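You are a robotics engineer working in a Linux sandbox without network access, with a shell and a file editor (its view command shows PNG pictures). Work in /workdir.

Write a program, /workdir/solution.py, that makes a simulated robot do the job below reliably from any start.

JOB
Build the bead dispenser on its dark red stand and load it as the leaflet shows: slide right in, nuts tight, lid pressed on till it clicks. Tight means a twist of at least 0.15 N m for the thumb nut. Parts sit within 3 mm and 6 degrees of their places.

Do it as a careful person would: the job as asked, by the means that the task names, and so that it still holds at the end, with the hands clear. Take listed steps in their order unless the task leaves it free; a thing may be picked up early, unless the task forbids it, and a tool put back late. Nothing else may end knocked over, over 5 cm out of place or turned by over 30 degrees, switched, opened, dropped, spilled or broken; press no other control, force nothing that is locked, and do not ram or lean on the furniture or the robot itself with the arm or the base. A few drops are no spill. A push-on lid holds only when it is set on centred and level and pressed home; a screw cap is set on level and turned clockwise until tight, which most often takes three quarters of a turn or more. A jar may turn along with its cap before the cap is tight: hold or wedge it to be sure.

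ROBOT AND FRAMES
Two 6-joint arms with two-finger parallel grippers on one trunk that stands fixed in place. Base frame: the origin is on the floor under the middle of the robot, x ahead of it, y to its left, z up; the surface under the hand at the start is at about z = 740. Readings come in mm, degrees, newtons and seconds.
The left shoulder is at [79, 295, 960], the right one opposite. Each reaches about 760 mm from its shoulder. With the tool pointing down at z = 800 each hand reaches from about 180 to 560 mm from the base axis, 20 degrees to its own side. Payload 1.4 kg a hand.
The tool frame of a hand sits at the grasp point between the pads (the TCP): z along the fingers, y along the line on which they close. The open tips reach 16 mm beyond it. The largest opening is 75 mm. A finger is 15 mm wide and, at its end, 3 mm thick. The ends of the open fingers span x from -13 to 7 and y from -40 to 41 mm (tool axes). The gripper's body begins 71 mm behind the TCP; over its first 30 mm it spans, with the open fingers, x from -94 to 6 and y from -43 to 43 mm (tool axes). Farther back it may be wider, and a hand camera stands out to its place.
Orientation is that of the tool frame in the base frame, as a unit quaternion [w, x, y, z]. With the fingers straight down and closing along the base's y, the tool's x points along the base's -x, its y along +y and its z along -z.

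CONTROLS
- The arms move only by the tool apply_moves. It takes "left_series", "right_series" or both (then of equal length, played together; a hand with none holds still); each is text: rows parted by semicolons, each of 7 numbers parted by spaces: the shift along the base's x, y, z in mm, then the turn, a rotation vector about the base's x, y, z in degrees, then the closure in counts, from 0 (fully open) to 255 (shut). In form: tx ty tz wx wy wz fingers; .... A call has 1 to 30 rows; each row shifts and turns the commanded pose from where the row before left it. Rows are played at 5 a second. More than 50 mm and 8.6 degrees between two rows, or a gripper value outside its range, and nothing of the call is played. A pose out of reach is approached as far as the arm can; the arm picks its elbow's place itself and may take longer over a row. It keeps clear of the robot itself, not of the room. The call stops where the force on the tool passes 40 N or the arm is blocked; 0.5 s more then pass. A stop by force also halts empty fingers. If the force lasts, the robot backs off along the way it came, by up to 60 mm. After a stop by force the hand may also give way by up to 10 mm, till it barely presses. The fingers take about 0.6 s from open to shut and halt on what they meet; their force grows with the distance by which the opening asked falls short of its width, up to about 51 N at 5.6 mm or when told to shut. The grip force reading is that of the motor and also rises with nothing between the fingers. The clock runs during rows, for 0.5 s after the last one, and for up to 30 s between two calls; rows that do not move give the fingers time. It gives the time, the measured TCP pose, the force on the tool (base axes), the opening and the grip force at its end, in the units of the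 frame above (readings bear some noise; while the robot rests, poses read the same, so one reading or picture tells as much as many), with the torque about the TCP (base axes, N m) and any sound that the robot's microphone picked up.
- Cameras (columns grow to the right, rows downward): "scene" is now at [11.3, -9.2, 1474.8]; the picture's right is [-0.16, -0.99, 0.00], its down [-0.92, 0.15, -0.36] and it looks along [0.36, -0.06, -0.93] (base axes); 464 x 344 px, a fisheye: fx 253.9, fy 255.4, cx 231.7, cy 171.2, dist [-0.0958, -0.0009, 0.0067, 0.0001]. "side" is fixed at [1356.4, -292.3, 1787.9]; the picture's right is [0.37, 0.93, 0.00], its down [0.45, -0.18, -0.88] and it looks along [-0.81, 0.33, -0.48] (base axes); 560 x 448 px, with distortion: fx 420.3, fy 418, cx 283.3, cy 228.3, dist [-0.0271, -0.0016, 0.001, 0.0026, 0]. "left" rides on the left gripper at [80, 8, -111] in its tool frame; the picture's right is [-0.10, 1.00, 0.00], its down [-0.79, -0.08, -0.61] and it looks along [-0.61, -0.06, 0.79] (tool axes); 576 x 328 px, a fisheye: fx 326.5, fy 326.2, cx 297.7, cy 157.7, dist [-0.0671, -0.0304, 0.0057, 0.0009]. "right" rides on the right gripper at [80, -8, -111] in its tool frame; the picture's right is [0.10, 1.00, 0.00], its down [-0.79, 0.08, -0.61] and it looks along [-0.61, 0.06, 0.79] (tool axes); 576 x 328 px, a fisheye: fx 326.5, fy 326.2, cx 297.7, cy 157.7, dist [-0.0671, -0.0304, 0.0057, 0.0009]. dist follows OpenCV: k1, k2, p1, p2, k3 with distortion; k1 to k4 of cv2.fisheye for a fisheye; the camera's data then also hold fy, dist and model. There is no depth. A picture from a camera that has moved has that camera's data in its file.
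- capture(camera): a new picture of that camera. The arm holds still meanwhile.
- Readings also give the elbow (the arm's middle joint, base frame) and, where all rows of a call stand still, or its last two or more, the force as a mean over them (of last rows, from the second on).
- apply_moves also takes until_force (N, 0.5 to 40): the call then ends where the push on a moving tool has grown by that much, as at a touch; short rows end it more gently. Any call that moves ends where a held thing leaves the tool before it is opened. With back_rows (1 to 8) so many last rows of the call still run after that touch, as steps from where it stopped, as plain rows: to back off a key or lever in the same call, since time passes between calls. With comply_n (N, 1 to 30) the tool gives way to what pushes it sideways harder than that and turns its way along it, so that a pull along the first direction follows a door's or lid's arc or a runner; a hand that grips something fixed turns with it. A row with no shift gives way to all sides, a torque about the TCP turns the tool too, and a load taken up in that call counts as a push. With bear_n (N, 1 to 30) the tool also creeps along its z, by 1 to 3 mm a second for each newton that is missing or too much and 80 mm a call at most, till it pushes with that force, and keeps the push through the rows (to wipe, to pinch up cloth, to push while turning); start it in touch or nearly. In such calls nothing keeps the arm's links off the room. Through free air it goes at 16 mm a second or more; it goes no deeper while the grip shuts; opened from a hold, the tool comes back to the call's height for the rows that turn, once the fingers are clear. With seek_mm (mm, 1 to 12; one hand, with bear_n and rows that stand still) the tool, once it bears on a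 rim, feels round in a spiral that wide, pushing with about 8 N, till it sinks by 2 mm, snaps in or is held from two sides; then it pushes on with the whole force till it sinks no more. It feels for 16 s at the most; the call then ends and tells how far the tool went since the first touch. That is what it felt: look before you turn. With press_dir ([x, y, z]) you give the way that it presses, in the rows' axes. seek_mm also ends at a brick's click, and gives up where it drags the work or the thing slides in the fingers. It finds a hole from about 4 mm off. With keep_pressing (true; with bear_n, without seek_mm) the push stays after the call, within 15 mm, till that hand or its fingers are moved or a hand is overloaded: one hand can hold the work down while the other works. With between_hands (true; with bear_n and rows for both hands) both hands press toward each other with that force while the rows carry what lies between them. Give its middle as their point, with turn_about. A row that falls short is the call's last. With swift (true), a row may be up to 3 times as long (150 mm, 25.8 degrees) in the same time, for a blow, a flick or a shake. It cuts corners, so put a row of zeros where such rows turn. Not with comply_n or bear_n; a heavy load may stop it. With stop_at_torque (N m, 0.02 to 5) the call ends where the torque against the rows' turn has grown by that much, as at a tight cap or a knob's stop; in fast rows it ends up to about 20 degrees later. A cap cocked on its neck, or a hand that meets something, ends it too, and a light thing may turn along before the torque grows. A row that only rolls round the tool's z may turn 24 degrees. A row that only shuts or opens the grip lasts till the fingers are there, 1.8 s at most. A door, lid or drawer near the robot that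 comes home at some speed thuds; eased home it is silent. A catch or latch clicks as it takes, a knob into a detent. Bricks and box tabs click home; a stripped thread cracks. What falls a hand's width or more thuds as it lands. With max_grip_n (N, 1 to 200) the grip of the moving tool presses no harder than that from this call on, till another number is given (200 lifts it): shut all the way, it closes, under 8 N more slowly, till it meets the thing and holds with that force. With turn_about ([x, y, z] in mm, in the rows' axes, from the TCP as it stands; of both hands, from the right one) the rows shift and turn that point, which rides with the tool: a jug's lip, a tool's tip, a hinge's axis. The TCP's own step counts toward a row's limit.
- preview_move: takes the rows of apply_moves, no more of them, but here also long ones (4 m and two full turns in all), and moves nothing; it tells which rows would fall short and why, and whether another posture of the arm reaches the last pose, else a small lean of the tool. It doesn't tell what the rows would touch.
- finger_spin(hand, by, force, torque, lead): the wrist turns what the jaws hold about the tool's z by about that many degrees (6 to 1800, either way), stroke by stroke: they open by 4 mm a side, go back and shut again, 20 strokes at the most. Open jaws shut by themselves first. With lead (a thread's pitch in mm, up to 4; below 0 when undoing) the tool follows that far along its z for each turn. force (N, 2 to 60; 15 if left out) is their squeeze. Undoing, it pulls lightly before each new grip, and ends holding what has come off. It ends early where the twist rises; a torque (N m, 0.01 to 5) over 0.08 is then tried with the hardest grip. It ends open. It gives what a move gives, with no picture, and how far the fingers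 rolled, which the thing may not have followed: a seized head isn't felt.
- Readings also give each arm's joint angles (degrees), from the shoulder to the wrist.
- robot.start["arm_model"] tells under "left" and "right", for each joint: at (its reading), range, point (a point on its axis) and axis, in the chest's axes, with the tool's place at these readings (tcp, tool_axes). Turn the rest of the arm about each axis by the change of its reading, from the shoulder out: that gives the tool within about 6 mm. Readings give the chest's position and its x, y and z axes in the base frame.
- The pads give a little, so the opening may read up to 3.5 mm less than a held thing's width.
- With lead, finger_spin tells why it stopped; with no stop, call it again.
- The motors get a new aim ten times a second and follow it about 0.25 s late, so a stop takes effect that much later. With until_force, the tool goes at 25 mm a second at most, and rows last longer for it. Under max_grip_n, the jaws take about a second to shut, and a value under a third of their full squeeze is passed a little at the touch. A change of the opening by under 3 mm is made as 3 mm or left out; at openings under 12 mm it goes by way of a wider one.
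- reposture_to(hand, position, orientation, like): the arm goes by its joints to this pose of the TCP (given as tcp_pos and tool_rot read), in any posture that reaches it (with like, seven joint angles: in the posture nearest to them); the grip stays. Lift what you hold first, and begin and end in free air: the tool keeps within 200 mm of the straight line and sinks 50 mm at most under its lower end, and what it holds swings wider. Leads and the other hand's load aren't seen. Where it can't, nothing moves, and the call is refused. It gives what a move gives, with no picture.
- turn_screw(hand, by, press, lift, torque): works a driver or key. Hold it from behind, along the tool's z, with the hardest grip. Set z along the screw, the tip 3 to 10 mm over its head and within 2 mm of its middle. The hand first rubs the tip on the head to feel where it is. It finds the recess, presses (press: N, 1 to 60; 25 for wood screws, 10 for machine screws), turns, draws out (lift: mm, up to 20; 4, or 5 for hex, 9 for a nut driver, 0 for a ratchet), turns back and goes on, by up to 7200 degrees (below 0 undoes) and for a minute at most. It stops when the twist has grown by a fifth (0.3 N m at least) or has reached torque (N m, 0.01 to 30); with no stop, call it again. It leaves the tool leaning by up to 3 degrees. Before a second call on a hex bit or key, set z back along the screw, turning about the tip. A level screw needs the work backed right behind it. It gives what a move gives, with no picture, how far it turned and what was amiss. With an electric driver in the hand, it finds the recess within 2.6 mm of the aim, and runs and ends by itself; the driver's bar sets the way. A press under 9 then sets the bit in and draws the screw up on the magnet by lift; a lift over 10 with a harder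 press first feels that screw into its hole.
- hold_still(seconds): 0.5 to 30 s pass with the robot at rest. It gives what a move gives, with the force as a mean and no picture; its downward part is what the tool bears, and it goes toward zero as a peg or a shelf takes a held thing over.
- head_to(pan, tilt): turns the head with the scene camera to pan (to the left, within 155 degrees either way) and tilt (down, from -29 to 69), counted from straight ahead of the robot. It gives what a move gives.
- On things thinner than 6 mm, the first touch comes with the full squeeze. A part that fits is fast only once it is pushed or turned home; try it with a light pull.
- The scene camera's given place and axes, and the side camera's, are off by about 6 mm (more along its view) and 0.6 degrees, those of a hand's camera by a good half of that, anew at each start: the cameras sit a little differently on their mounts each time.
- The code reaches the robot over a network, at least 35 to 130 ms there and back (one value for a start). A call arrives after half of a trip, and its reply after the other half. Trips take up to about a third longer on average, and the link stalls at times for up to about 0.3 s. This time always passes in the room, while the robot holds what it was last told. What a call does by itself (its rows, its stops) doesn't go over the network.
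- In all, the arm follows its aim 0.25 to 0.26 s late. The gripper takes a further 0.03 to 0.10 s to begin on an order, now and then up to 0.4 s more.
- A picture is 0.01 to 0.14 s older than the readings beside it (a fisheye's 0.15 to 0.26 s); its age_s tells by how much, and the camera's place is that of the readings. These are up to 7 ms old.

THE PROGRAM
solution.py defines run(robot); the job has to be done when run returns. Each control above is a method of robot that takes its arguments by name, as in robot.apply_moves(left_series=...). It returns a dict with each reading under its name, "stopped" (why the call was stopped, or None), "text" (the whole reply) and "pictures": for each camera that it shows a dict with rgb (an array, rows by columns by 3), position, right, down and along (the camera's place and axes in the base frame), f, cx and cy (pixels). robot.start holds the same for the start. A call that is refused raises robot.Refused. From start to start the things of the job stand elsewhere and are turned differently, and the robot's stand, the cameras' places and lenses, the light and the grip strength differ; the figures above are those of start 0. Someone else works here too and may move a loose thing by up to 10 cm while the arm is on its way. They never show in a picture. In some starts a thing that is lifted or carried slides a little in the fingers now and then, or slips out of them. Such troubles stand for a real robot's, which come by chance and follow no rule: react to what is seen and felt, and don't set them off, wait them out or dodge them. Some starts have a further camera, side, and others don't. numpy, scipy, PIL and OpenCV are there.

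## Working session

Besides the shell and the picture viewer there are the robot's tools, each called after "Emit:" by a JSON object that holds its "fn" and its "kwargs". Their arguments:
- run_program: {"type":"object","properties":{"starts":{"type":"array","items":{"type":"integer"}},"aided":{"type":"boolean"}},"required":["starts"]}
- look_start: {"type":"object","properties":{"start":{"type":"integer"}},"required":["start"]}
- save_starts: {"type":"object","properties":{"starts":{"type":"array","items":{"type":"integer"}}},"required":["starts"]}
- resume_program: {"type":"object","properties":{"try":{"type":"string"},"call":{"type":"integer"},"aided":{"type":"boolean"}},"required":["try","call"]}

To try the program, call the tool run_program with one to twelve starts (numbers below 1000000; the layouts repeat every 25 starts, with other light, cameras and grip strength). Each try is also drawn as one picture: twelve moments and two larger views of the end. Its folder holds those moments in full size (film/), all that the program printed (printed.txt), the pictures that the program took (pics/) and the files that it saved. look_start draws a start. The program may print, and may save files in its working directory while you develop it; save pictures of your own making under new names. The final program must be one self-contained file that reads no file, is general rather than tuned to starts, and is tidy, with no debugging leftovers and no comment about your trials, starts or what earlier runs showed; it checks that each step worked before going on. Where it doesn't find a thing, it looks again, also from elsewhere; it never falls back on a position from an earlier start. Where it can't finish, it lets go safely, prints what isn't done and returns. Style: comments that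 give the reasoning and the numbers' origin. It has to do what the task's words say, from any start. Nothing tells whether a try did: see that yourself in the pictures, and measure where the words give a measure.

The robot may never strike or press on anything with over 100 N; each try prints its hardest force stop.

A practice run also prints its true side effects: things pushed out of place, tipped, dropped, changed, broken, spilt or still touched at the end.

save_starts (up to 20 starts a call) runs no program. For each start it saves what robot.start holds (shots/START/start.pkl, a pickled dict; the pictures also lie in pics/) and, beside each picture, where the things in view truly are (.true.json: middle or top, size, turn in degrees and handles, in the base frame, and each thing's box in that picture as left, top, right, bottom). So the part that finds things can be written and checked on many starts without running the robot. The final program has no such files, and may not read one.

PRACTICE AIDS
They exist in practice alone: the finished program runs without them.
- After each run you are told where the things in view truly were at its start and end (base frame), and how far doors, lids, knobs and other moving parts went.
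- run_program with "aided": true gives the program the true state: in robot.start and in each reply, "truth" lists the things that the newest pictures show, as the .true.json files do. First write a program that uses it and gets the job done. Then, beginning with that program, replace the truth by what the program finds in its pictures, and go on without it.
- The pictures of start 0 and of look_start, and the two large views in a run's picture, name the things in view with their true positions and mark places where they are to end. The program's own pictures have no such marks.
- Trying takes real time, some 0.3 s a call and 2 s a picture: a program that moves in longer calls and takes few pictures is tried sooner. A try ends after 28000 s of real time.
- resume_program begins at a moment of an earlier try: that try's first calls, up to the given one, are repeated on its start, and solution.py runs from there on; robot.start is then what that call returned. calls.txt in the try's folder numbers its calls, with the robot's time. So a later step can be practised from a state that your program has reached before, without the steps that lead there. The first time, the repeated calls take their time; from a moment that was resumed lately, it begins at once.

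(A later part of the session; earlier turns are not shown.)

```bash
cd /workdir; cat src/c_vision.py src/d_arm.py
```

```text
# -------------------------------------------------------------------- vision

def first_hits(rays, solids):
    """Which solid each unit ray from the origin meets first (-1: none), and how far off."""
    planes = np.float32(solids.swapaxes(0, 1))
    slope = (planes[..., :3].reshape(-1, 3) @ np.float32(rays.T)).reshape(*planes.shape[:2], -1)
    t = -planes[..., 3:] / (slope + 1e-12)
    enter = (t * (slope < 0)).max(0)
    distance = np.where(enter < np.where(slope < 0, np.inf, t).min(0), enter, np.inf)
    nearest = distance.min(0)
    return np.where(np.isfinite(nearest), distance.argmin(0), -1), nearest


def sample(image, uv, how=cv2.INTER_LINEAR):
    uv = uv.astype(np.float32)
    return cv2.remap(image, uv[..., 0], uv[..., 1], how, borderMode=cv2.BORDER_REPLICATE)


class Lens:
    """The fisheye model of the head and hand cameras, in camera axes."""

    def __init__(self, picture):
        self.f = np.array([picture["f"], picture.get("fy", picture["f"])])
        self.centre = np.array([picture["cx"], picture["cy"]])
        self.k = np.r_[np.asarray(picture.get("dist", [0] * 4), float)[3::-1], 1.0]
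        self.size = np.array(picture["rgb"].shape[1::-1])

    def project(self, points):
        r = np.maximum(norm(points[..., :2]), 1e-9)
        angle = np.minimum(np.arctan2(r, points[..., 2]), 1.25)
        scale = angle * np.polyval(self.k, angle ** 2) / r
        return self.centre + self.f * points[..., :2] * scale[..., None]

    def rays(self, uv):
        xy = (uv - self.centre) / self.f
        angle = d = np.maximum(norm(xy), 1e-9)
        for _ in range(10):
            angle = np.minimum(d / np.polyval(self.k, angle ** 2), 1.3)
        return np.concatenate([xy * (np.sin(angle) / d)[..., None], np.cos(angle)[..., None]], -1)

    def coarse_rays(self):
        return self.rays(np.stack(np.meshgrid(*[np.arange(0.0, n, 4) for n in self.size]), -1))

    def shows(self, points, border=4):
        # Beyond 58 degrees off the axis the lens is dark and smeared.
        uv = self.project(points)
        return (((uv > border) & (uv < self.size - 1 - border)).all(-1)
                & (points[..., 2] > np.cos(np.radians(58)) * norm(points)))


def camera_pose(picture):
    u, _, v = np.linalg.svd(np.array([picture["right"], picture["down"], picture["along"]]).T)
    return pose(picture["position"], u @ v)


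class Fit:
    """A fitted pose, the share of the outline that was found, and its covariance."""

    def __init__(self, T, score=0.0, count=0, cov=None):
        self.T, self.score, self.count, self.cov = T, score, count, cov


class View:
    """One picture, with its camera's pose and the solids that block its sight."""

    # Brightness, red against green and blue against yellow. Colour counts for
    # more than brightness, so that shadows make weaker edges than things do.
    MIX = np.array([[0.33, 0.33, 0.33], [0.9, -0.9, 0], [-0.45, -0.45, 0.9]], np.float32)

    def __init__(self, picture, T, hand=None, opening=0.0):
        self.lens, self.T, self.hand, self.opening = Lens(picture), T, hand, opening
        rgb = cv2.GaussianBlur(picture["rgb"].astype(np.float32) / 255, (0, 0), 0.6)
        self.mixed = rgb @ self.MIX.T
        hue, saturation, value = cv2.split(cv2.cvtColor(rgb, cv2.COLOR_RGB2HSV))
        self.vivid = saturation * value / (value + 0.04)

        def tint(middle, half, pale, full):
            return ramp(np.abs(wrap(hue - middle)), half + 10, half) * ramp(self.vivid, pale, full)

        # How much each pixel looks like each colour. Hues hold under any light;
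        # glare only makes things paler. White and clear things have no map.
        self.looks = np.zeros((HAND + 1,) + hue.shape, np.float32)
        self.looks[RED] = tint(351, 13, 0.2, 0.42)
        self.looks[WOOD] = tint(38, 16, 0.12, 0.32)
        self.looks[BRASS] = tint(42, 12, 0.3, 0.5)
        self.looks[PURPLE] = tint(278, 24, 0.08, 0.26)
        # The catch cup's green has a hue near 150, that of the capsule cups near 130.
        self.looks[GREEN] = tint(150, 30, 0.2, 0.42) * ramp(hue, 122, 146)
        self.looks[DARK] = -np.log(self.mixed[..., 0] + 0.05) / 0.8

    def move_to(self, T):
        """Takes T as the camera's pose; the hand goes along."""
        if self.hand is not None:
            self.hand = T @ inv(self.T) @ self.hand
        self.T = T

    def surroundings(self, others=()):
        """Solids in camera axes, and colours, of the hand and of (shape, pose) pairs."""
        solids, colours = [np.zeros((0, FACETS + 2, 4))], []
        if self.hand is not None:
            solids.append(hand_solids(self.opening) @ inv(self.hand) @ self.T)
            colours += [HAND] * len(solids[-1])
        for shape, T in others:
            local = inv(T) @ self.T
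            _, own, own_colours = shape.seen_from(local[:3, 3])
            solids.append(own @ local)
            colours += own_colours
        return np.concatenate(solids), colours

    def scene(self, shape, T, around):
        """A shape's edges (own frame); all solids (camera axes), its own first;
        their colours, with that of the void at the end; and which are its own."""
        local = inv(T) @ self.T
        edges, solids, colours = shape.seen_from(local[:3, 3])
        own = np.arange(len(colours) + len(around[1]) + 1) < len(colours)
        return edges, np.concatenate([solids @ local, around[0]]), np.array(colours + around[1] + [NOTHING]), own

    def in_picture(self, edges, T):
        """Pixels and pixel normals of edge samples."""
        local = inv(self.T) @ T
        uv = self.lens.project(apply(local, edges[:, :3]))
        along = self.lens.project(apply(local, edges[:, :3] + 0.5 * edges[:, 3:6])) - uv
        return uv, along[:, ::-1] * [1, -1] / (norm(along)[:, None] + 1e-9)

    def visible_edges(self, shape, T, around):
        """The edge samples in sight, and the colours due on their two sides."""
        edges, solids, colours, own = self.scene(shape, T, around)
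        points = apply(inv(self.T) @ T, edges[:, :3])
        keep = self.lens.shows(points)
        edges, points = edges[keep], points[keep]
        uv, normal = self.in_picture(edges, T)
        rays = self.lens.rays(np.concatenate([uv - 0.6 * normal, uv + 0.6 * normal]))
        hit, distance = (a.reshape(2, -1) for a in first_hits(rays, solids))
        sides, covered = colours[hit], distance < norm(points) - 2.5
        # In sight: one side at least lies open, and nothing else is in front on either.
        keep = ~covered.all(0) & ~(covered & ~own[hit]).any(0) & (sides != HAND).all(0)
        keep &= (sides[0] != sides[1]) | (edges[:, 6] > 0)
        return edges[keep], sides[:, keep]

    def hidden(self, shape, T, others):
        """Whether the loose parts among `others`, which start with the stand, hide much of a shape's outline."""
        seen, whole = (len(self.visible_edges(shape, T, self.surroundings(some))[0]) for some in (others, others[:1]))
        return seen < 0.65 * whole

    def find_edges(self, uv, normal, sides, spread):
        """Offset along its normal, in pixels, of the likeliest edge; and its weight."""
        reach = np.ceil(2.5 * spread + 3)
        steps = np.arange(-reach, reach + 0.1, 0.5)
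        grid = uv[:, None] + steps[:, None] * normal[:, None]
        along = 1.2 * (normal[:, ::-1] * [1, -1])[:, None]
        profile = sum(sample(self.mixed, grid + k * along, cv2.INTER_CUBIC) for k in (-1, 0, 1)) / 3
        strength = norm(profile[:, 6:-2] - profile[:, 2:-6])
        strength /= 0.7 * profile[..., 0].mean(1, keepdims=True) + 0.15
        # An edge is likelier where the expected colours lie on the expected sides.
        agree = np.zeros_like(strength)
        for colour in set(sides.ravel()) - {NOTHING, WHITE, CLEAR, BRASS}:
            look = sample(self.looks[colour], grid)
            sign = (sides[1] == colour).astype(float) - (sides[0] == colour)
            agree += sign[:, None] * (look[:, 8:] - look[:, :-8])
        plain = (sides[0] == sides[1]) | np.isin(sides, (WHITE, CLEAR, BRASS)).any(0)
        agree = np.clip(2 * agree + np.where(plain, 0.7, 0.25)[:, None], 0, 1)
        steps, inner = steps[5:-5], strength[:, 1:-1]
        peak = (inner >= strength[:, :-2]) & (inner > strength[:, 2:])
        merit = peak * ramp(inner, 0.02, 0.4) ** 0.5 * agree[:, 1:-1] * np.exp(-0.5 * (steps / spread) ** 2)
        i, j = np.arange(len(uv)), merit.argmax(1)
        a, b, c = strength[i, j], strength[i, j + 1], strength[i, j + 2]
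        weight = ramp(b, 0.03, 0.12) * agree[i, j + 1] * (merit[i, j] > 0)
        offset = steps[j] + 0.25 * (a - c) / np.minimum(a - 2 * b + c, -1e-6)
        return np.where(weight > 0, offset, 0), weight

    def fit(self, shape, T0, doubt, others=(), spread=4.0, centre=None):
        """Fits a shape's outline, starting at the pose T0.

        `doubt` gives the standard deviations of T0 along and about the base
        axes (turning about `centre`), or its covariance; `spread` is the likely
        error in pixels.
        """
        centre = T0[:3, 3] if centre is None else centre
        around, prior = self.surroundings(others), np.linalg.inv(doubt if np.ndim(doubt) > 1 else np.diag(np.square(doubt)))
        x, T = np.zeros(6), T0
        spreads = [s for s in (16, 11, 8, 5.5, 4, 3, 2) if s <= spread] + [1.5, 1.2, 1.0]
        for k, s in enumerate(spreads):
            if k % 3 == 0 or k == len(spreads) - 1:
                edges, sides = self.visible_edges(shape, T, around)
            if len(edges) < 8:
                return Fit(T0)
            uv, normal = self.in_picture(edges, T)
            offset, weight = self.find_edges(uv, normal, sides, s)
            points, to_camera = apply(T, edges[:, :3]), inv(self.T)
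            moves = [np.broadcast_to(a, points.shape) for a in np.eye(3)]
            moves += [np.cross(np.radians(a), points - centre - x[:3]) for a in np.eye(3)]
            J = np.stack([((self.lens.project(apply(to_camera, points + 0.01 * m)) - uv) * normal).sum(1)
                          for m in moves], 1) / 0.01
            step = np.zeros(6)
            for k in range(5):
                # Cauchy weights let stray edges fade; a sample is good to about s pixels.
                w = weight / (1 + ((offset - J @ step) / ((0.5 if k else 2) * s)) ** 2) / s ** 2
                H = J.T @ (J * w[:, None]) + prior
                step = np.linalg.solve(H, J.T @ (w * offset) - prior @ x)
            x = x + step
            T = twist(x, centre) @ T0
        score = (weight * (np.abs(offset - J @ step) < 0.9)).mean()
        return Fit(T, score, len(edges), np.linalg.inv(H))

    def fit_around(self, shape, T0, doubt, shifts, others=(), spread=4.0, centre=None):
        """The best of the fits that start `shifts` mm to either side across the line of sight."""
        best = Fit(T0)
        for a, b in sorted(itertools.product(shifts, shifts), key=norm):
            start = shifted(T0, self.T[:3, :2] @ [a, b])
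            found = self.fit(shape, start, doubt, others, spread, centre)
            if found.score * found.count ** 0.5 > 1.03 * best.score * best.count ** 0.5:
                best = found
            if best.score > 0.8:
                break
        return best

    def colour_match(self, shape, T, colour, others=()):
        """How much the shape's visible area looks like `colour`, how much the band
        around it does, and which share of the area is in sight."""
        edges, solids, colours, own = self.scene(shape, T, self.surroundings(others))
        uv = self.lens.project(apply(inv(self.T) @ T, edges[:, :3]))
        low, high = uv.min(0), uv.max(0)
        pad = 0.12 * (high - low).max() + 2
        grid = np.stack(np.meshgrid(*np.linspace(low - pad, high + pad, 26).T), -1)
        rays = self.lens.rays(grid.reshape(-1, 2))
        alone = first_hits(rays, solids[own[:-1]])[0]
        hit, shown = first_hits(rays, solids)[0], self.lens.shows(rays, 1)
        look = sample(self.looks[colour], grid).ravel()
        inside = shown & own[hit] & (colours[hit] == colour)
        outside = shown & (alone < 0) & ~np.isin(colours[hit], (colour, HAND))
        return (look[inside].sum() / max(inside.sum(), 1), look[outside].sum() / max(outside.sum(), 1),
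                inside.sum() / max((colours[alone] == colour).sum(), 1))

    def expected(self, others):
        """The colour that known things give every fourth pixel; HAND also beyond the lens's rim."""
        solids, colours = self.surroundings(others)
        rays = self.lens.coarse_rays()
        hit = np.array([first_hits(row, solids)[0] for row in rays])
        return np.where(self.lens.shows(rays, 1), np.array(colours + [NOTHING])[hit], HAND)

    def at(self, image, points, shrunk=1):
        """One of the view's images, read where the points show."""
        return sample(image, self.lens.project(apply(inv(self.T), points))[None] / shrunk)[0]

    def on_level(self, uv, z):
        """Where the pixels' rays meet the level z."""
        rays = self.lens.rays(np.asarray(uv, float)) @ self.T[:3, :3].T
        return self.T[:3, 3] + rays * ((z - self.T[2, 3]) / np.minimum(rays[..., 2:], -1e-3))


# ---------------------------------------------------------------------- arms

class Stuck(Exception):
    """A step can't be finished."""


class Lost(Exception):
    """A part isn't where it was thought to be: moved, missed or dropped."""

    def __init__(self, part, why):
        super().__init__(f"{part.kind}: {why}")
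        self.part = part


def between(side, A, B, step, straight=True):
    """Hand poses from A (left out) to B, on a straight line or by the joints.

    They lie at most `step` mm apart, and turn by a degree per 4.5 mm of that.
    """
    d, qa, qb = difference(B, A), joints(side, A), joints(side, B)
    n = 1
    for _ in range(6):
        poses = [nudged(A, d * t) if straight else forward(side, qa + (qb - qa) * t) for t in np.linspace(0, 1, n + 1)]
        steps = np.array([difference(b, a) for a, b in zip(poses, poses[1:])])
        excess = max(norm(steps[:, :3]).max() / step, norm(steps[:, 3:]).max() / min(8, step / 4.5))
        if excess <= 1:
            break
        n = int(np.ceil(n * excess))
    return poses[1:]


def closure_for(opening):
    return int(round(np.clip(255 * (1 - opening / 75), 0, 255)))


class Arm:
    """One arm: what it was told, what it reads and where the hand truly is.

    The true hand follows from the readings by six joint offsets and a shift of
    the arm's base, which are fitted to sightings of the stand, and by the play
    in the first joint. That leaves about 1 mm; the last picture corrects it.
    """

    # Spread of the offsets (degrees) and of the shift (mm), and the play to either side.
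    SPREAD, PLAY = np.array([1.2, 0.6, 0.6, 2, 2, 3, 16, 14, 4]), 0.12
    # The controller keeps these balls around the hand off these prisms, the core of the
    # robot's beam and the feet of its arms; fitted to the answers of preview_move.
    BODY = [(5, 0, 0, 125, 425, 0, 840), (60, 300, 0, 0, 0, 45, 960), (60, -300, 0, 0, 0, 45, 960)]
    GUARD = np.array([(-8, 0, -10, 50), (-55, 0, -45, 92), (-44, 0, -143, 128)])

    def __init__(self, robot, side):
        self.robot, self.side = robot, side
        self.errors, self.sightings = np.zeros(9), []
        self.slop, self.swing = 0.0, None   # the first joint's place in its play, and its reading
        self.take(robot.start)
        self.aim, self.closure = self.read, 0
        self.bias = np.zeros(6)             # added to commands, against friction and sag
        self.local = np.eye(4)              # the last picture's correction
        self.anchored = False               # whether that comes from the stand
        self.lens = Lens(robot.start["pictures"][side])
        self.nominal = inv(self.read) @ camera_pose(robot.start["pictures"][side])
        self.mount = self.nominal           # the camera's true pose in the hand frame
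        self.held = None                    # the part in hand
        self.grasp = np.eye(4)              # its pose there
        self.view = None                    # the last view from this hand

    def take(self, reply, passed=()):
        """Notes a reply's readings; the hand got there through the poses `passed`."""
        w, x, y, z = reply[self.side + "_tool_rot"]
        R = Rotation.from_quat([x, y, z, w]).as_matrix()
        self.read = pose(reply[self.side + "_tcp_pos"], R) @ PINCH
        self.opening = reply[self.side + "_opening"]
        self.reply = reply
        for swing in joints(self.side, np.array([*passed, self.read]))[:, 0]:
            if self.swing is not None:
                self.slop = np.clip(self.slop - 0.5 * (swing - self.swing), -self.PLAY, self.PLAY)
            self.swing = swing

    def angles(self):
        return joints(self.side, self.read) + [self.slop, 0, 0, 0, 0, 0]

    def model(self, q, errors=None):
        errors = self.errors if errors is None else errors
        return shifted(forward(self.side, q + errors[:6]), errors[6:])

    @property
    def hand(self):
        return self.local @ self.model(self.angles())

    def learn(self, q, hand, fit):
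        """Adds a sighting: at the joint angles q, `fit` to the stand put the hand here."""
        # Each counts as good to 1 mm and 0.25 degrees at best, taken at the stand.
        weight = np.linalg.cholesky(np.linalg.inv(fit.cov + np.diag([1, 1, 1, 0.06, 0.06, 0.06]))).T
        self.sightings.append((q, inv(hand) @ fit.T, fit.T, weight))

        def misfits(errors):
            found = [w @ difference(self.model(q, errors) @ seen, stand) for q, seen, stand, w in self.sightings]
            return np.concatenate([errors / self.SPREAD] + [e / (1 + e @ e / 16) ** 0.25 for e in found])

        self.errors = least_squares(misfits, self.errors, max_nfev=4).x

    def seen_at(self, hand):
        """Takes the hand's true pose from a picture; a held part goes along."""
        self.local = hand @ inv(self.model(self.angles()))
        if self.held:
            self.held.T = hand @ self.grasp

    def unbiased(self, T):
        """The reading at which the true hand is at T."""
        T = shifted(inv(self.local) @ T, -self.errors[6:])
        return forward(self.side, joints(self.side, T) - self.errors[:6])

    def slack(self, T):
        """Degrees left to the nearest joint limit at the true hand poses T.

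        The elbow is straight at 14 degrees. Within 10 degrees of that, friction
        reads as tens of newtons, so this counts as the limit; and the bend
        counts by a third, as the last degrees add next to no reach. The robot's
        own body is a limit too, with 3 mm of room for a degree.
        """
        q = joints(self.side, shifted(T, -self.errors[6:])) - self.errors[:6]
        room = (gaps(apply(T, self.GUARD[:, :3]), self.BODY, table=False) - self.GUARD[:, 3]).min(-1)
        return np.minimum(np.minimum(q - JOINT_LOW, JOINT_HIGH - q).min(-1), np.minimum(q[..., 2] - 24, room) / 3)

    def play(self, aims, **options):
        """Plays one row per commanded pose. Returns why it was stopped, or None."""
        for first in range(0, len(aims), 30):
            rows, part = [], aims[first:first + 30]
            for aim in part:
                step = difference(aim @ inv(PINCH), self.aim @ inv(PINCH))
                rows.append(" ".join(f"{v:.3f}" for v in step) + f" {self.closure}")
                self.aim = aim
            reply = self.robot.apply_moves(**{self.side + "_series": "; ".join(rows)}, **options)
            # A row that falls short is the call's last, too.
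            stopped = reply["stopped"] or ("out of reach" if "out of reach" in reply["text"] else "")
            self.take(reply, [T for T in part if not stopped and norm(T[:3, 3] - self.aim[:3, 3]) > 8])
            if stopped:
                # After a stop the command is where the hand has got to.
                self.aim = self.read
            if self.held and ("left the tool" in stopped or self.opening < GRIPS[self.held.kind][1] - 7):
                raise Lost(self.unhand(), "it slipped out of the fingers")
            if stopped:
                return stopped
        return None

    def resync(self, share):
        """Moves the command, as it is remembered, toward the readings.

        The robot's own command shifts where a row falls short, and creeps by
        tenths of a millimetre a call. In free air the hand rests near it.
        """
        self.aim = nudged(self.aim, share * difference(self.read, self.aim))

    def unhand(self):
        """Notes that the hand is empty, and gives the part that it held."""
        part, part.T = self.held, self.hand @ self.grasp
        self.held, self.grasp, self.bias = None, np.eye(4), np.zeros(6)
        return part

    def go(self, *poses, step=12.0, **options):
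        """Moves the true hand through poses on straight lines."""
        aims = [self.aim]
        for T in poses:
            aim = nudged(self.unbiased(T) @ self.grasp, self.bias) @ inv(self.grasp)
            aims += between(self.side, aims[-1], aim, step)
        return self.play(aims[1:], **options)

    def settle(self, T, within=0.6, lever=0.0, tries=6):
        """Corrects until the readings put the hand at T, or gives up. Errors are
        taken at the held part, if any; `lever` is how far from there, in mm, a
        turn about the vertical still matters.

        Friction scatters each stop by about 0.5 mm (1 mm in height), so only a
        part of each error is fed back.
        """
        for _ in range(tries):
            error = difference(T @ self.grasp, self.hand @ self.grasp)
            if np.hypot(norm(error[:2]), lever * np.radians(error[5])) < within and abs(error[2]) < 2 * within:
                return True
            self.bias = np.clip(self.bias + 0.6 * error, -6, 6)
            self.go(T)
        return False

    def jaws(self, opening, **options):
        """Sets the opening and waits for the fingers."""
        self.closure = closure_for(opening)
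        return self.play([self.aim] * 2, **options)

    def picture(self):
        """A view from the hand, placed where the hand is thought to be."""
        # A picture is up to 0.26 s old, so the hand rests a little longer first.
        time.sleep(0.25)
        picture = self.robot.capture(camera=self.side)["pictures"][self.side]
        self.read = camera_pose(picture) @ inv(self.nominal)
        self.view = View(picture, self.hand @ self.mount, self.hand, self.opening)
        self.seen_at(self.hand)
        return self.view
```

```bash
cd /workdir; cat src/f_cell.py src/g_find.py
```

```text
# ------------------------------------------------------------- the workplace

ROUND = ("nut", "cup", "tube", "bead", "lid")


def area_grid(pitch):
    """Table points in the stand's frame: the bench in front of the leaflets."""
    x, y = np.meshgrid(np.arange(-460, 581, pitch), np.arange(-360, 161, pitch))
    return np.stack([x, y, 0 * x], -1).astype(float)


class Part:
    def __init__(self, kind, T):
        self.kind, self.shape, self.T, self.done = kind, SHAPES[kind], T, False

    def prisms(self):
        T = self.T
        if self.kind == "slide":
            return [prism(T, half=(67.4, 16.9), top=21.4), prism(T, 56.5, corner=8, top=37)]
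        if self.kind == "cover":
            return [prism(T, half=(58, 40), top=6), prism(T, corner=17.5, top=20.7)]
        if self.kind == "rest":
            return [prism(T, half=(75, 25), top=12)]
        r, top = {"nut": (11, 14), "cup": (22, 18.6), "tube": (20, 82), "bead": (10, 20), "lid": (21, 13)}[self.kind]
        return [prism(T, corner=r, top=top)]

    def balls(self):
        """Balls, in the part's frame, that cover its underside."""
        if self.kind == "slide":
            return np.array([(x, y, 5, 5) for x in np.linspace(-64, 64, 7) for y in (-13, 13)])
        if self.kind == "cover":
            return np.array([(x, y, 3, 3) for x in np.linspace(-56, 56, 5) for y in (-38, 0, 38)])
        r = GRIPS[self.kind][1] / 2 - 4
        return np.c_[circle(r, 4, n=6)[:, :3], np.full(6, 4)]


class Cell:
    """The two arms, the stand and the parts, as far as they are known."""

    def __init__(self, robot):
        self.robot = robot
        self.arms = {side: Arm(robot, side) for side in SIDE}
        self.stand, self.stand_shape = None, stand_shape()
        self.parts = []
        self.bare = np.zeros(area_grid(8).size // 3)    # 1: bare table, -1: clutter, 0: not seen

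    def on_stand(self, x, y, z, yaw=0.0):
        return self.stand @ upright([x, y, z], yaw)

    def block(self):
        return prism(self.stand, half=(59.8, 39.8), top=BLOCK_TOP)

    def board(self):
        return prism(self.stand, y=-29, half=(75, 78.8), top=BOARD_TOP)

    def obstacles(self, *but):
        # The robot's own beam, 8 mm larger than the head camera shows it.
        S, found = self.stand, [prism(np.eye(4), half=(180, 423), top=888)]
        if S is None:
            return found
        found += [self.block(), self.board(), prism(S, 34, -41.5, (13.5, 11.5), top=30)]
        found += [prism(S, x, y, corner=3, top=STUD_TOP) for x, y in STUDS]
        # The leaflets and a tray of samples stand in a row behind the stand.
        found += [prism(S, 250, 210, (350, 30), top=275), prism(S, -210, 245, (110, 100), top=85)]
        held = [arm.held for arm in self.arms.values()]
        for part in self.parts:
            if part not in but and part not in held:
                found += part.prisms()
        return found

    def clutter(self, point, within=75):
        """Things near a point that the fingers should rather not touch: the ring and
        whatever else was seen, taken to be as high as a capsule cup."""
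        cells = apply(self.stand, area_grid(8).reshape(-1, 3)[self.bare < 0])
        cells = cells[norm(cells[:, :2] - point[:2]) < within]
        return [prism(self.stand, *RING, corner=25, top=RING_TOP)] + [prism(pose(c), corner=3, top=28) for c in cells]

    def others(self, *but):
        """Shapes and poses of all that may hide something from a camera, the stand first."""
        return [(self.stand_shape, self.stand)] + [(p.shape, p.T) for p in self.parts if p not in but and p.shape]

    # ------------------------------------------------------------ moving about

    def balls(self, arm):
        """The hand, opened as it is or is about to be, and what it holds."""
        balls = hand_balls(arm.side, max(arm.opening, 75 * (1 - arm.closure / 255)))
        if arm.held:
            own = arm.held.balls()
            balls = np.vstack([balls, np.c_[apply(arm.grasp, own[:, :3]), own[:, 3]]])
        return balls

    def travel(self, arm, goal):
        """Takes the hand to a pose in free air, with the other arm out of the way."""
        for other in self.arms.values():
            if other is not arm:
                self.park(other)
        return self.follow(arm, goal)

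    def follow(self, arm, goal):
        """Tells whether the hand got to `goal`; if it doesn't at once, it tries higher ways."""
        for lowest in (0, 110, 230):
            far = difference(goal, arm.hand)
            if norm(far[:3]) > 220 or norm(far[3:]) > 32:
                arm.local, arm.anchored = np.eye(4), False
            arm.bias = np.zeros(6)
            path = route(arm, arm.hand, goal, self.balls(arm), self.obstacles(), lowest)
            # Three of the path's steps to a row, but a gentle start and end.
            n = len(path)
            chosen = sorted({1, 2, *range(4, n - 3, 3), n - 3, n - 2, n - 1} & set(range(n)))
            stopped = arm.go(*path[chosen], step=40)
            # Friction and sag leave a hand up to 5 mm and 4 degrees behind.
            lag = difference(arm.aim, arm.read)
            if not stopped and norm(lag[:3]) < 8 and norm(lag[3:]) < 4.5:
                arm.resync(0.4)
                return True
            print("LAG", lag, stopped)  # DEV
            if not stopped:
                # It may press on something, so it backs off.
                arm.go(*path[:-8:-1])
                arm.resync(1)
        return False

    def park(self, arm):
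        s = SIDE[arm.side]
        place = shoulder(arm.side) + [130, 225 * s, 40]
        if norm(arm.hand[:3, 3] - place) > 30:
            self.follow(arm, hand_at(place, 60 * s, 0))

    # --------------------------------------------------------------- calibration

    def measure_mount(self, arm, views):
        """Places the camera in the hand by the outline of the fingers."""
        doubt, information, total = [4, 4, 4, 0.3, 0.3, 0.3], np.zeros((6, 6)), np.zeros(6)
        for view in views:
            view.T, view.hand = arm.nominal, None
            fit = view.fit_around(finger_shape(view.opening), np.eye(4), doubt, (-4, 0, 4), spread=8)
            if fit.score > 0.5:
                weight = np.linalg.inv(fit.cov)
                information += weight
                total += weight @ difference(fit.T, np.eye(4))
        if not information.any():
            return False
        arm.mount = inv(nudged(np.eye(4), np.linalg.solve(information, total))) @ arm.nominal
        return True

    def anchor(self, arm, view, q, learn=False):
        """Sets a view right by the stand, as far as that is in sight."""
        shape, others, centre = self.stand_shape, self.others()[1:], view.hand[:3, 3]
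        if not arm.sightings:
            fit = view.fit_around(shape, self.stand, [12, 12, 8, 3, 3, 4], (-16, 0, 16), others, 11)
        elif arm.anchored:
            fit = view.fit(shape, self.stand, [1.2, 1.2, 1, 0.3, 0.3, 0.3], others, 4, centre)
        else:
            doubt = np.array([2, 2, 2, 0.6, 0.6, 0.6]) * (2 if len(arm.sightings) < 3 else 1)
            fit = view.fit(shape, self.stand, doubt, others, 8, centre)
        view.anchor = fit  # DEV
        if fit.count < (12 if arm.anchored else 40) or fit.score < (0.4 if arm.anchored and fit.count > 50 else 0.55):
            return
        if learn and fit.count >= 40:
            fit = view.fit(shape, fit.T, [9, 9, 9, 4, 4, 4], others, 2)
        view.move_to(self.stand @ inv(fit.T) @ view.T)
        if learn and fit.count >= 40:
            arm.learn(q, view.hand, Fit(self.stand, cov=fit.cov))
        arm.anchored = True

    def look(self, arm, learn=False):
        """A view from the hand, as true as the stand in it can make it."""
        view = arm.picture()
        self.anchor(arm, view, arm.angles(), learn)
        arm.seen_at(view.hand)
        return view

    def viewpoint(self, arm, target, distance, elevation, turn=0.0):
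        """A hand pose within reach whose camera looks at `target`, or None.

        The camera looks down by `elevation`, and `turn` degrees to the left of
        the way from the shoulder. The fingers hide the middle of the picture's
        far half, so the target is put 10 degrees to the near side of its axis.
        """
        yaw = bearing(arm.side, target) + turn
        T = hand_at([0, 0, 0], yaw, 90 - elevation - 37.7 + 10)
        sight = upright([0, 0, 0], yaw)[:3, :3] @ rot([0, elevation, 0]) @ [distance, 0, 0]
        T = shifted(T, target - sight - (T @ arm.mount)[:3, 3])
        free = clearance(T[None], hand_balls(arm.side, 75), self.obstacles())[0] > 30
        return T if free and arm.slack(T) > 4 else None

    def sight(self, arm, hand):
        """Anchors the arm on its way to the pose `hand`.

        A leaning hand's camera looks over the stand rather than at it. So it
        looks from a little farther back or with less lean, but from as near to
        that pose as will show 130 samples of the stand's outline.
        """
        changes = np.array(list(itertools.product((0, -50, -100, -150), (0, -60, 60), (0, 40, -30), (0, 13, 26))), float)
        level = rot((yaw_of(hand @ upright([0, 0, 0], 90)) + 90) * UP)
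        options = pose(hand[:3, 3] + changes[:, :3] @ level.T, rot(np.outer(changes[:, 3], level[:, 1])) @ hand[:3, :3])
        fine = (arm.slack(options) > 3) & (clearance(options, self.balls(arm), self.obstacles()) > 20)
        costs, best, view = norm(changes * [0.2, 0.2, 0.2, 0.9]), (0.0, hand), arm.view
        for k in sorted(np.flatnonzero(fine), key=lambda k: costs[k]):
            if 130 - costs[k] > best[0]:
                view.hand, view.T, view.opening = options[k], options[k] @ arm.mount, arm.opening
                around = view.surroundings([(arm.held.shape, options[k] @ arm.grasp)] if arm.held else [])
                merit = min(len(view.visible_edges(self.stand_shape, self.stand, around)[0]), 130) - costs[k]
                best = max(best, (merit, options[k]), key=lambda option: option[0])
        print("  sight", round(best[0]), difference(best[1], hand))  # DEV
        self.travel(arm, best[1])
        return self.look(arm, learn=True)

    def calibrate(self, arm):
        """Looks at the stand from three sides, each time with another opening."""
        target, views = apply(self.stand, [0, -15, 45]), []
        choices = [(280, 50), (320, 42), (380, 35), (450, 32), (530, 28), (620, 26)]
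        for turn, opening in ((0, 75), (40, 50), (-40, 30)):
            spots = (self.viewpoint(arm, target, d, e, turn * share) for d, e in choices for share in (1, 0.6))
            spot = next((T for T in spots if T is not None), None)
            if spot is not None:
                arm.closure = closure_for(opening)
                self.travel(arm, spot)
                views.append((arm.picture(), arm.angles()))
        self.measure_mount(arm, [view for view, _ in views])
        for view, q in views:
            view.hand, arm.anchored = arm.model(q), False
            view.T = view.hand @ arm.mount
            self.anchor(arm, view, q, learn=True)
        arm.local, arm.anchored = np.eye(4), False
        return bool(arm.sightings)

    def find_stand(self, view):
        """The best fit of the stand to any dark red patch of about its size."""
        _, _, stats, middles = cv2.connectedComponentsWithStats((view.looks[RED] > 0.5).astype(np.uint8))
        best = Fit(None)
        for stat, middle in zip(stats[1:], middles[1:]):
            p = view.on_level(middle, TABLE + 50)
            area = stat[4] * (norm(p - view.T[:3, 3]) / view.lens.f[0]) ** 2
            if 2500 < area < 25000 and norm(p[:2]) < 950 and p[0] > 100:
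                for yaw in range(-180, 1, 20):
                    fit = view.fit(self.stand_shape, upright([p[0], p[1], TABLE], yaw), [20, 20, 3, 0.3, 0.3, 15])
                    if fit.count > 60 and fit.score > best.score:
                        best = fit
        return best


# ------------------------------------------------------------------ searching

# What each kind shows from above, in the order of search, large before small:
# how many there are, the height of the top, its half length, half width and
# corner radius, and its colour. The wooden rest matters as the beads' support.
TOPS = {"cover": (1, 6, 54, 36, 4, PURPLE), "slide": (1, 19, 67, 17, 0, WOOD),
        "rest": (1, 11, 75, 25, 0, WOOD), "lid": (1, 10, 0, 0, 21, PURPLE),
        "cup": (1, 16, 0, 0, 22, GREEN), "bead": (3, 12, 0, 0, 10.5, PURPLE),
        "nut": (2, 12, 0, 0, 11, BRASS), "tube": (1, 78, 0, 0, 19, WHITE)}
# Only the tube and the nuts topple when they fall. Per kind: what it then shows from above,
# how far from its foot its middle is, and the turns and tilts (from its radii) to be tried.
TOPPLED = {"tube": ((1, 20, 38, 12, 3, WHITE), 41, (0, 180), (85,)),
           "nut": (TOPS["nut"], 8, range(0, 360, 30), (55, 90))}


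def correlate(image, kernel):
    return cv2.filter2D(np.float32(image), -1, np.float32(kernel), borderType=cv2.BORDER_CONSTANT)


def hints(view, stand, top, others, within=999):
    """The places and yaws, `within` mm of the stand, at which a view looks most like `top`.

    The picture is mapped onto the level of that top, where it has its true
    outline, and is matched by the direction of its edges and by colour.
    """
    _, level, a, b, corner, colour = top
    pitch = 4 if a else 2
    grid = apply(stand, area_grid(pitch) + level * UP)
    local = apply(inv(view.T), grid)
    uv = view.lens.project(local)
    free = ~np.isin(view.expected(others), (HAND, RED, colour))
    free = sample(cv2.erode(np.float32(free), np.ones((2, 2))), uv / 4) * view.lens.shows(local) * (norm(local) < 600)

    def mapped(image):
        return sample(cv2.GaussianBlur(image, (0, 0), 0.3 * pitch), uv)

    # Squaring the gradient as a complex number drops its sign and keeps its direction.
    image = mapped(view.mixed)
    slope = (cv2.Sobel(image, -1, 1, 0) + 1j * cv2.Sobel(image, -1, 0, 1)) / 8
    slope = (slope * slope).sum(-1) / (0.7 * image[..., 0] + 0.15) ** 2
    slope *= ramp(np.abs(slope) ** 0.5, 0.01, 0.06) * free / (np.abs(slope) + 1e-9)
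    # Brass and clear plastic mirror anything, but aren't purple, green or red.
    plain = colour in (BRASS, WHITE)
    look = -mapped(view.looks[PURPLE] + view.looks[GREEN] + view.looks[RED]) if plain else mapped(view.looks[colour]) * free
    steps = pitch * np.arange(-int((a + corner + 14) / pitch), int((a + corner + 14) / pitch) + 1)
    patch = np.stack([*np.meshgrid(steps, steps), 0 * np.outer(steps, steps)], -1)
    yaws, merits = np.arange(0, 180 if a else 1, 10), []
    for yaw in yaws:
        out = gaps(patch, [(0, 0, yaw, a, b, corner, 999)], table=False)
        rim, inside, band = np.exp(-0.5 * (out / pitch) ** 2), out < 0, (out > 2) & (out < 10)
        rim = rim / rim.sum() * np.exp(2j * np.arctan2(*np.gradient(out)))
        merits.append(correlate(slope.real, rim.real) + correlate(slope.imag, rim.imag)
                      + correlate(look, inside / inside.sum() - (0 if plain else 0.7) * band / band.sum()))
    best, found = np.max(merits, 0) * (norm(grid - stand[:3, 3]) < within), []
    while len(found) < 5 and best.max() > (0.4 if plain else 0.65):
        i, j = np.unravel_index(best.argmax(), best.shape)
        found.append((grid[i, j], yaw_of(stand) + yaws[np.argmax([m[i, j] for m in merits])]))
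        best[norm(grid - grid[i, j]) < b + corner + 4] = 0
    return found


def likeness(view, kind, fit, others):
    """How like the part a fitted outline is, from 0 to 1, and the share of it in sight."""
    inside, outside, share = view.colour_match(SHAPES[kind], fit.T, TOPS[kind][5], others)
    if kind == "nut" and tilt_of(fit.T) < 30:
        # Brass shows anything from black to white, but the bore is darker than the face.
        dark = view.at(view.looks[DARK], apply(fit.T, np.vstack([[0, 0, 13.9], circle(7, 13.9, n=12)[:, :3]])))
        return fit.score * ramp(dark[0] - np.median(dark[1:]), 0, 0.4), share
    if kind == "tube":
        # The clear body leaves only faint edges; the collar has next to no colour.
        vivid = view.at(view.vivid, apply(fit.T, circle(17, 80)[:, :3])).mean()
        return min(1.0, 1.25 * fit.score) * ramp(vivid, 0.4, 0.2), share
    # Glare pales the large flat tops of the cover and the wooden parts.
    return fit.score * ramp(inside - 0.5 * outside, 0, 0.8 if kind == "cup" else 0.5 if kind in ROUND else 0.3), share


class Finder(Cell):

    def lookouts(self, arm, cells):
        """Hand poses to search from, and how well each shows each cell, from 0 to 1."""
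        out, swing, height, turn, lean = np.array(list(itertools.product(
            (220, 300, 380, 460), range(-75, 61, 15), (150, 210), (-70, -35, 0, 35, 70), (-20, 0))), float).T
        swing *= SIDE[arm.side]
        points = shoulder(arm.side) * [1, 1, 0] + np.c_[
            out * np.cos(np.radians(swing)), out * np.sin(np.radians(swing)), TABLE + height]
        hands = hand_at(points, swing + turn, lean)
        hands = hands[(arm.slack(hands) > 6) & (points[:, 0] > 230)
                      & (clearance(hands, hand_balls(arm.side, 0), self.obstacles()) > 45)]
        cameras, lens = hands @ arm.mount, arm.lens
        # The shut fingers, widened by half a small part, hide the same pixels from everywhere.
        rays = lens.coarse_rays()
        free = first_hits(rays.reshape(-1, 3), hand_solids(0) @ arm.mount)[0] < 0
        free = cv2.erode(np.float32(free.reshape(rays.shape[:2]) & lens.shows(rays)), np.ones((9, 9)))
        local, back = apply(inv(cameras), cells), cameras[:, None, :3, 3] - cells
        worth = sample(free, lens.project(local) / 4)
        worth *= ramp(norm(back), 540, 330) * ramp(back[..., 2] / norm(back), 0.45, 0.75)
        for z in (25, 50, 75):
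            worth *= gaps(cells + back * z / back[..., 2:], [self.block()]) > 5
        return hands, worth

    def resting(self, view, point, yaw):
        """The pose of a part whose top shows at `point`: on the rest, the board or the table."""
        ray = (point - view.T[:3, 3]) / (point[2] - view.T[2, 3])
        for support in [p.prisms()[0] for p in self.parts if p.kind == "rest"] + [self.board()]:
            p = point + ray * (support[6] - TABLE)
            if gaps(p * [1, 1, 0], [support], table=False) < 0:
                return upright([p[0], p[1], support[6]], yaw)
        return upright([point[0], point[1], TABLE], yaw)

    def upright_poses(self, view, kind):
        """The poses that a view hints at for a part that stands on the table."""
        return [self.resting(view, point, yaw + turn) for point, yaw in hints(view, self.stand, TOPS[kind], self.others())
                for turn in ((0, 180) if kind == "slide" else (0,))]

    def fallen_poses(self, view, kind):
        """The poses that a view hints at for a part that has fallen on the stand, or on its side."""
        deck = shifted(self.stand, (BLOCK_TOP if kind in ("slide", "cover") else COVER_TOP) * UP)
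        poses = [upright([*point[:2], deck[2, 3]], yaw + turn) for point, yaw in hints(view, deck, TOPS[kind], [], 90)
                 for turn in ((0, 180) if kind == "slide" else (0,))]
        if kind in TOPPLED:
            top, middle, turns, tilts = TOPPLED[kind]
            poses += [upright(point - 2 * UP, yaw + turn) @ pose(R=rot([0, tilt, 0])) @ pose(-middle * UP)
                      for point, yaw in hints(view, self.stand, top, self.others()) for turn in turns for tilt in tilts]
        return poses

    def rate(self, views, kind, T, fallen):
        """How like a part at T the views look, from 0 to 1, and its pose in the best of them."""
        others, total, weights, best = self.others(), 0.0, 0.3, (0.0, T)
        doubt = [5, 5, 4, 6, 6, 8] if fallen else [4, 4, 1, 0.2, 0.2, 0.01 if kind in ROUND else 5]
        for view in views:
            top = apply(inv(view.T) @ T, TOPS[kind][1] * UP)
            if norm(top) < 600 and view.lens.shows(top, -20):
                shifts = (-4, 0, 4) if kind == "nut" and not fallen else (0,)
                fit = view.fit_around(SHAPES[kind], T, doubt, shifts, others, 5.5)
                like, share = likeness(view, kind, fit, others)
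                weight = ramp(share, 0.3, 0.9) * ramp(norm(top), 620, 350) * (fit.count >= 15)
                total, weights = total + like * weight, weights + weight
                best = max(best, (like * weight, fit.T), key=lambda b: b[0])
        return total / weights, best[1]

    def candidates(self, views, kind, memory, fallen):
        """Rated poses of a kind; `memory` keeps what each view alone makes of its hints."""
        for view in views:
            if (view, kind, fallen) not in memory:
                poses = self.fallen_poses(view, kind) if fallen else self.upright_poses(view, kind)
                memory[view, kind, fallen] = [self.rate([view], kind, T, fallen) for T in poses]
        found = []
        for rating, T in sorted((p for view in views for p in memory[view, kind, fallen]), key=lambda p: -p[0]):
            taken = [other for _, other in found] + [p.T for p in self.parts if p.kind == kind]
            if rating > 0.12 and len(found) < 6 and all(norm(T[:3, 3] - other[:3, 3]) > 14 for other in taken):
                found.append(self.rate(views, kind, T, fallen))
        return found

    def missing(self, kind):
        return TOPS[kind][0] - sum(p.kind == kind for p in self.parts)

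    def identify(self, views, least, memory, lost):
        """Adds the missing parts that are rated over `least`; gives the places of likely others."""
        unsure = []
        for kind in filter(self.missing, TOPS):
            found = self.candidates(views, kind, memory, False)
            if lost and kind != "rest":
                # A toppled nut or tube rolls in circles, so it stays near where it fell.
                found += [(rating * ramp(norm(T[:2, 3] - lost[0][:2]), 400, 200), T)
                          for rating, T in self.candidates(views, kind, memory, True)]
            print("  cand", kind, [(round(r, 2), T[:3, 3].round(), round(tilt_of(T))) for r, T in sorted(found, key=lambda p: -p[0])[:3]])  # DEV
            # A nut that stands also rates up to 0.55 as one that lies, but not the other way round.
            for rating, T in sorted(found, key=lambda p: 0.2 * (tilt_of(p[1]) > 30) - p[0])[:self.missing(kind)]:
                if rating > least and all(norm(T[:3, 3] - p.T[:3, 3]) > 14 for p in self.parts if p.kind == kind):
                    self.parts.append(Part(kind, levelled(kind, T)))
                else:
                    unsure.append(T[:3, 3])
        return unsure

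    def map_clutter(self, views):
        """Marks where the table is bare, and where only strong colour has shown 14 mm above it."""
        points = apply(self.stand, area_grid(8).reshape(-1, 3) + 14 * UP)
        for view in views:
            free = cv2.erode(np.float32(view.expected(self.others()) == NOTHING), np.ones((4, 4)))
            local = apply(inv(view.T), points)
            seen = (view.at(free, points, 4) > 0.5) & view.lens.shows(local) & (norm(local) < 500) & (self.bare <= 0)
            self.bare[seen] = np.where(view.at(view.vivid, points)[seen] > 0.42, -1, 1)

    def search(self, lost=(), strict=False):
        """Looks until all missing parts are found; first around the places of those `lost`.

        Each view is taken from where most of what is still unseen shows, so
        that a part hidden by the stand or by glare is seen from another side.
        """
        cells = apply(self.stand, area_grid(20).reshape(-1, 3))
        cells = cells[np.minimum(radius("left", cells), radius("right", cells)) < 720]

        def around(places, width):
            return sum(np.exp(-(norm(cells[:, :2] - p[:2]) / width) ** 2) for p in places)

        weights = ramp(norm(cells - self.stand[:3, 3]), 800, 300) * (0.03 if lost else 1) + around(lost, 110)
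        spots = [(arm, *self.lookouts(arm, cells)) for arm in self.arms.values()]
        views, memory = [], {}
        for count in range(1, 25):
            arm, hands, worth = max(spots, key=lambda s: (s[2] @ weights).max())
            k = (worth @ weights).argmax()
            weights *= 1 - 0.8 * worth[k]
            worth[k] = 0
            arm.closure = 255
            self.travel(arm, hands[k])
            views.append(self.look(arm, learn=True))
            if count >= (2 if lost else 8) and count % 2 == 0:
                # Parts rate 0.5 to 0.9 and look-alikes under 0.35. With many views less
                # has to do, unless it is in doubt whether a part is missing at all.
                unsure = self.identify(views, 0.45 if strict or count < 14 else 0.33 if count < 20 else 0.25, memory, lost)
                weights += 10 * weights.mean() * around(unsure, 30)
                if not any(map(self.missing, TOPS)):
                    break
        self.map_clutter(views)
        absent = [kind for kind in TOPS if kind != "rest" and self.missing(kind)]
        if absent:
            raise Stuck("can't find: " + ", ".join(absent))

    def look_again(self, part):
        """Searches for a part, starting from where it was last."""
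        self.parts.remove(part)
        self.search([part.T[:3, 3]])
```

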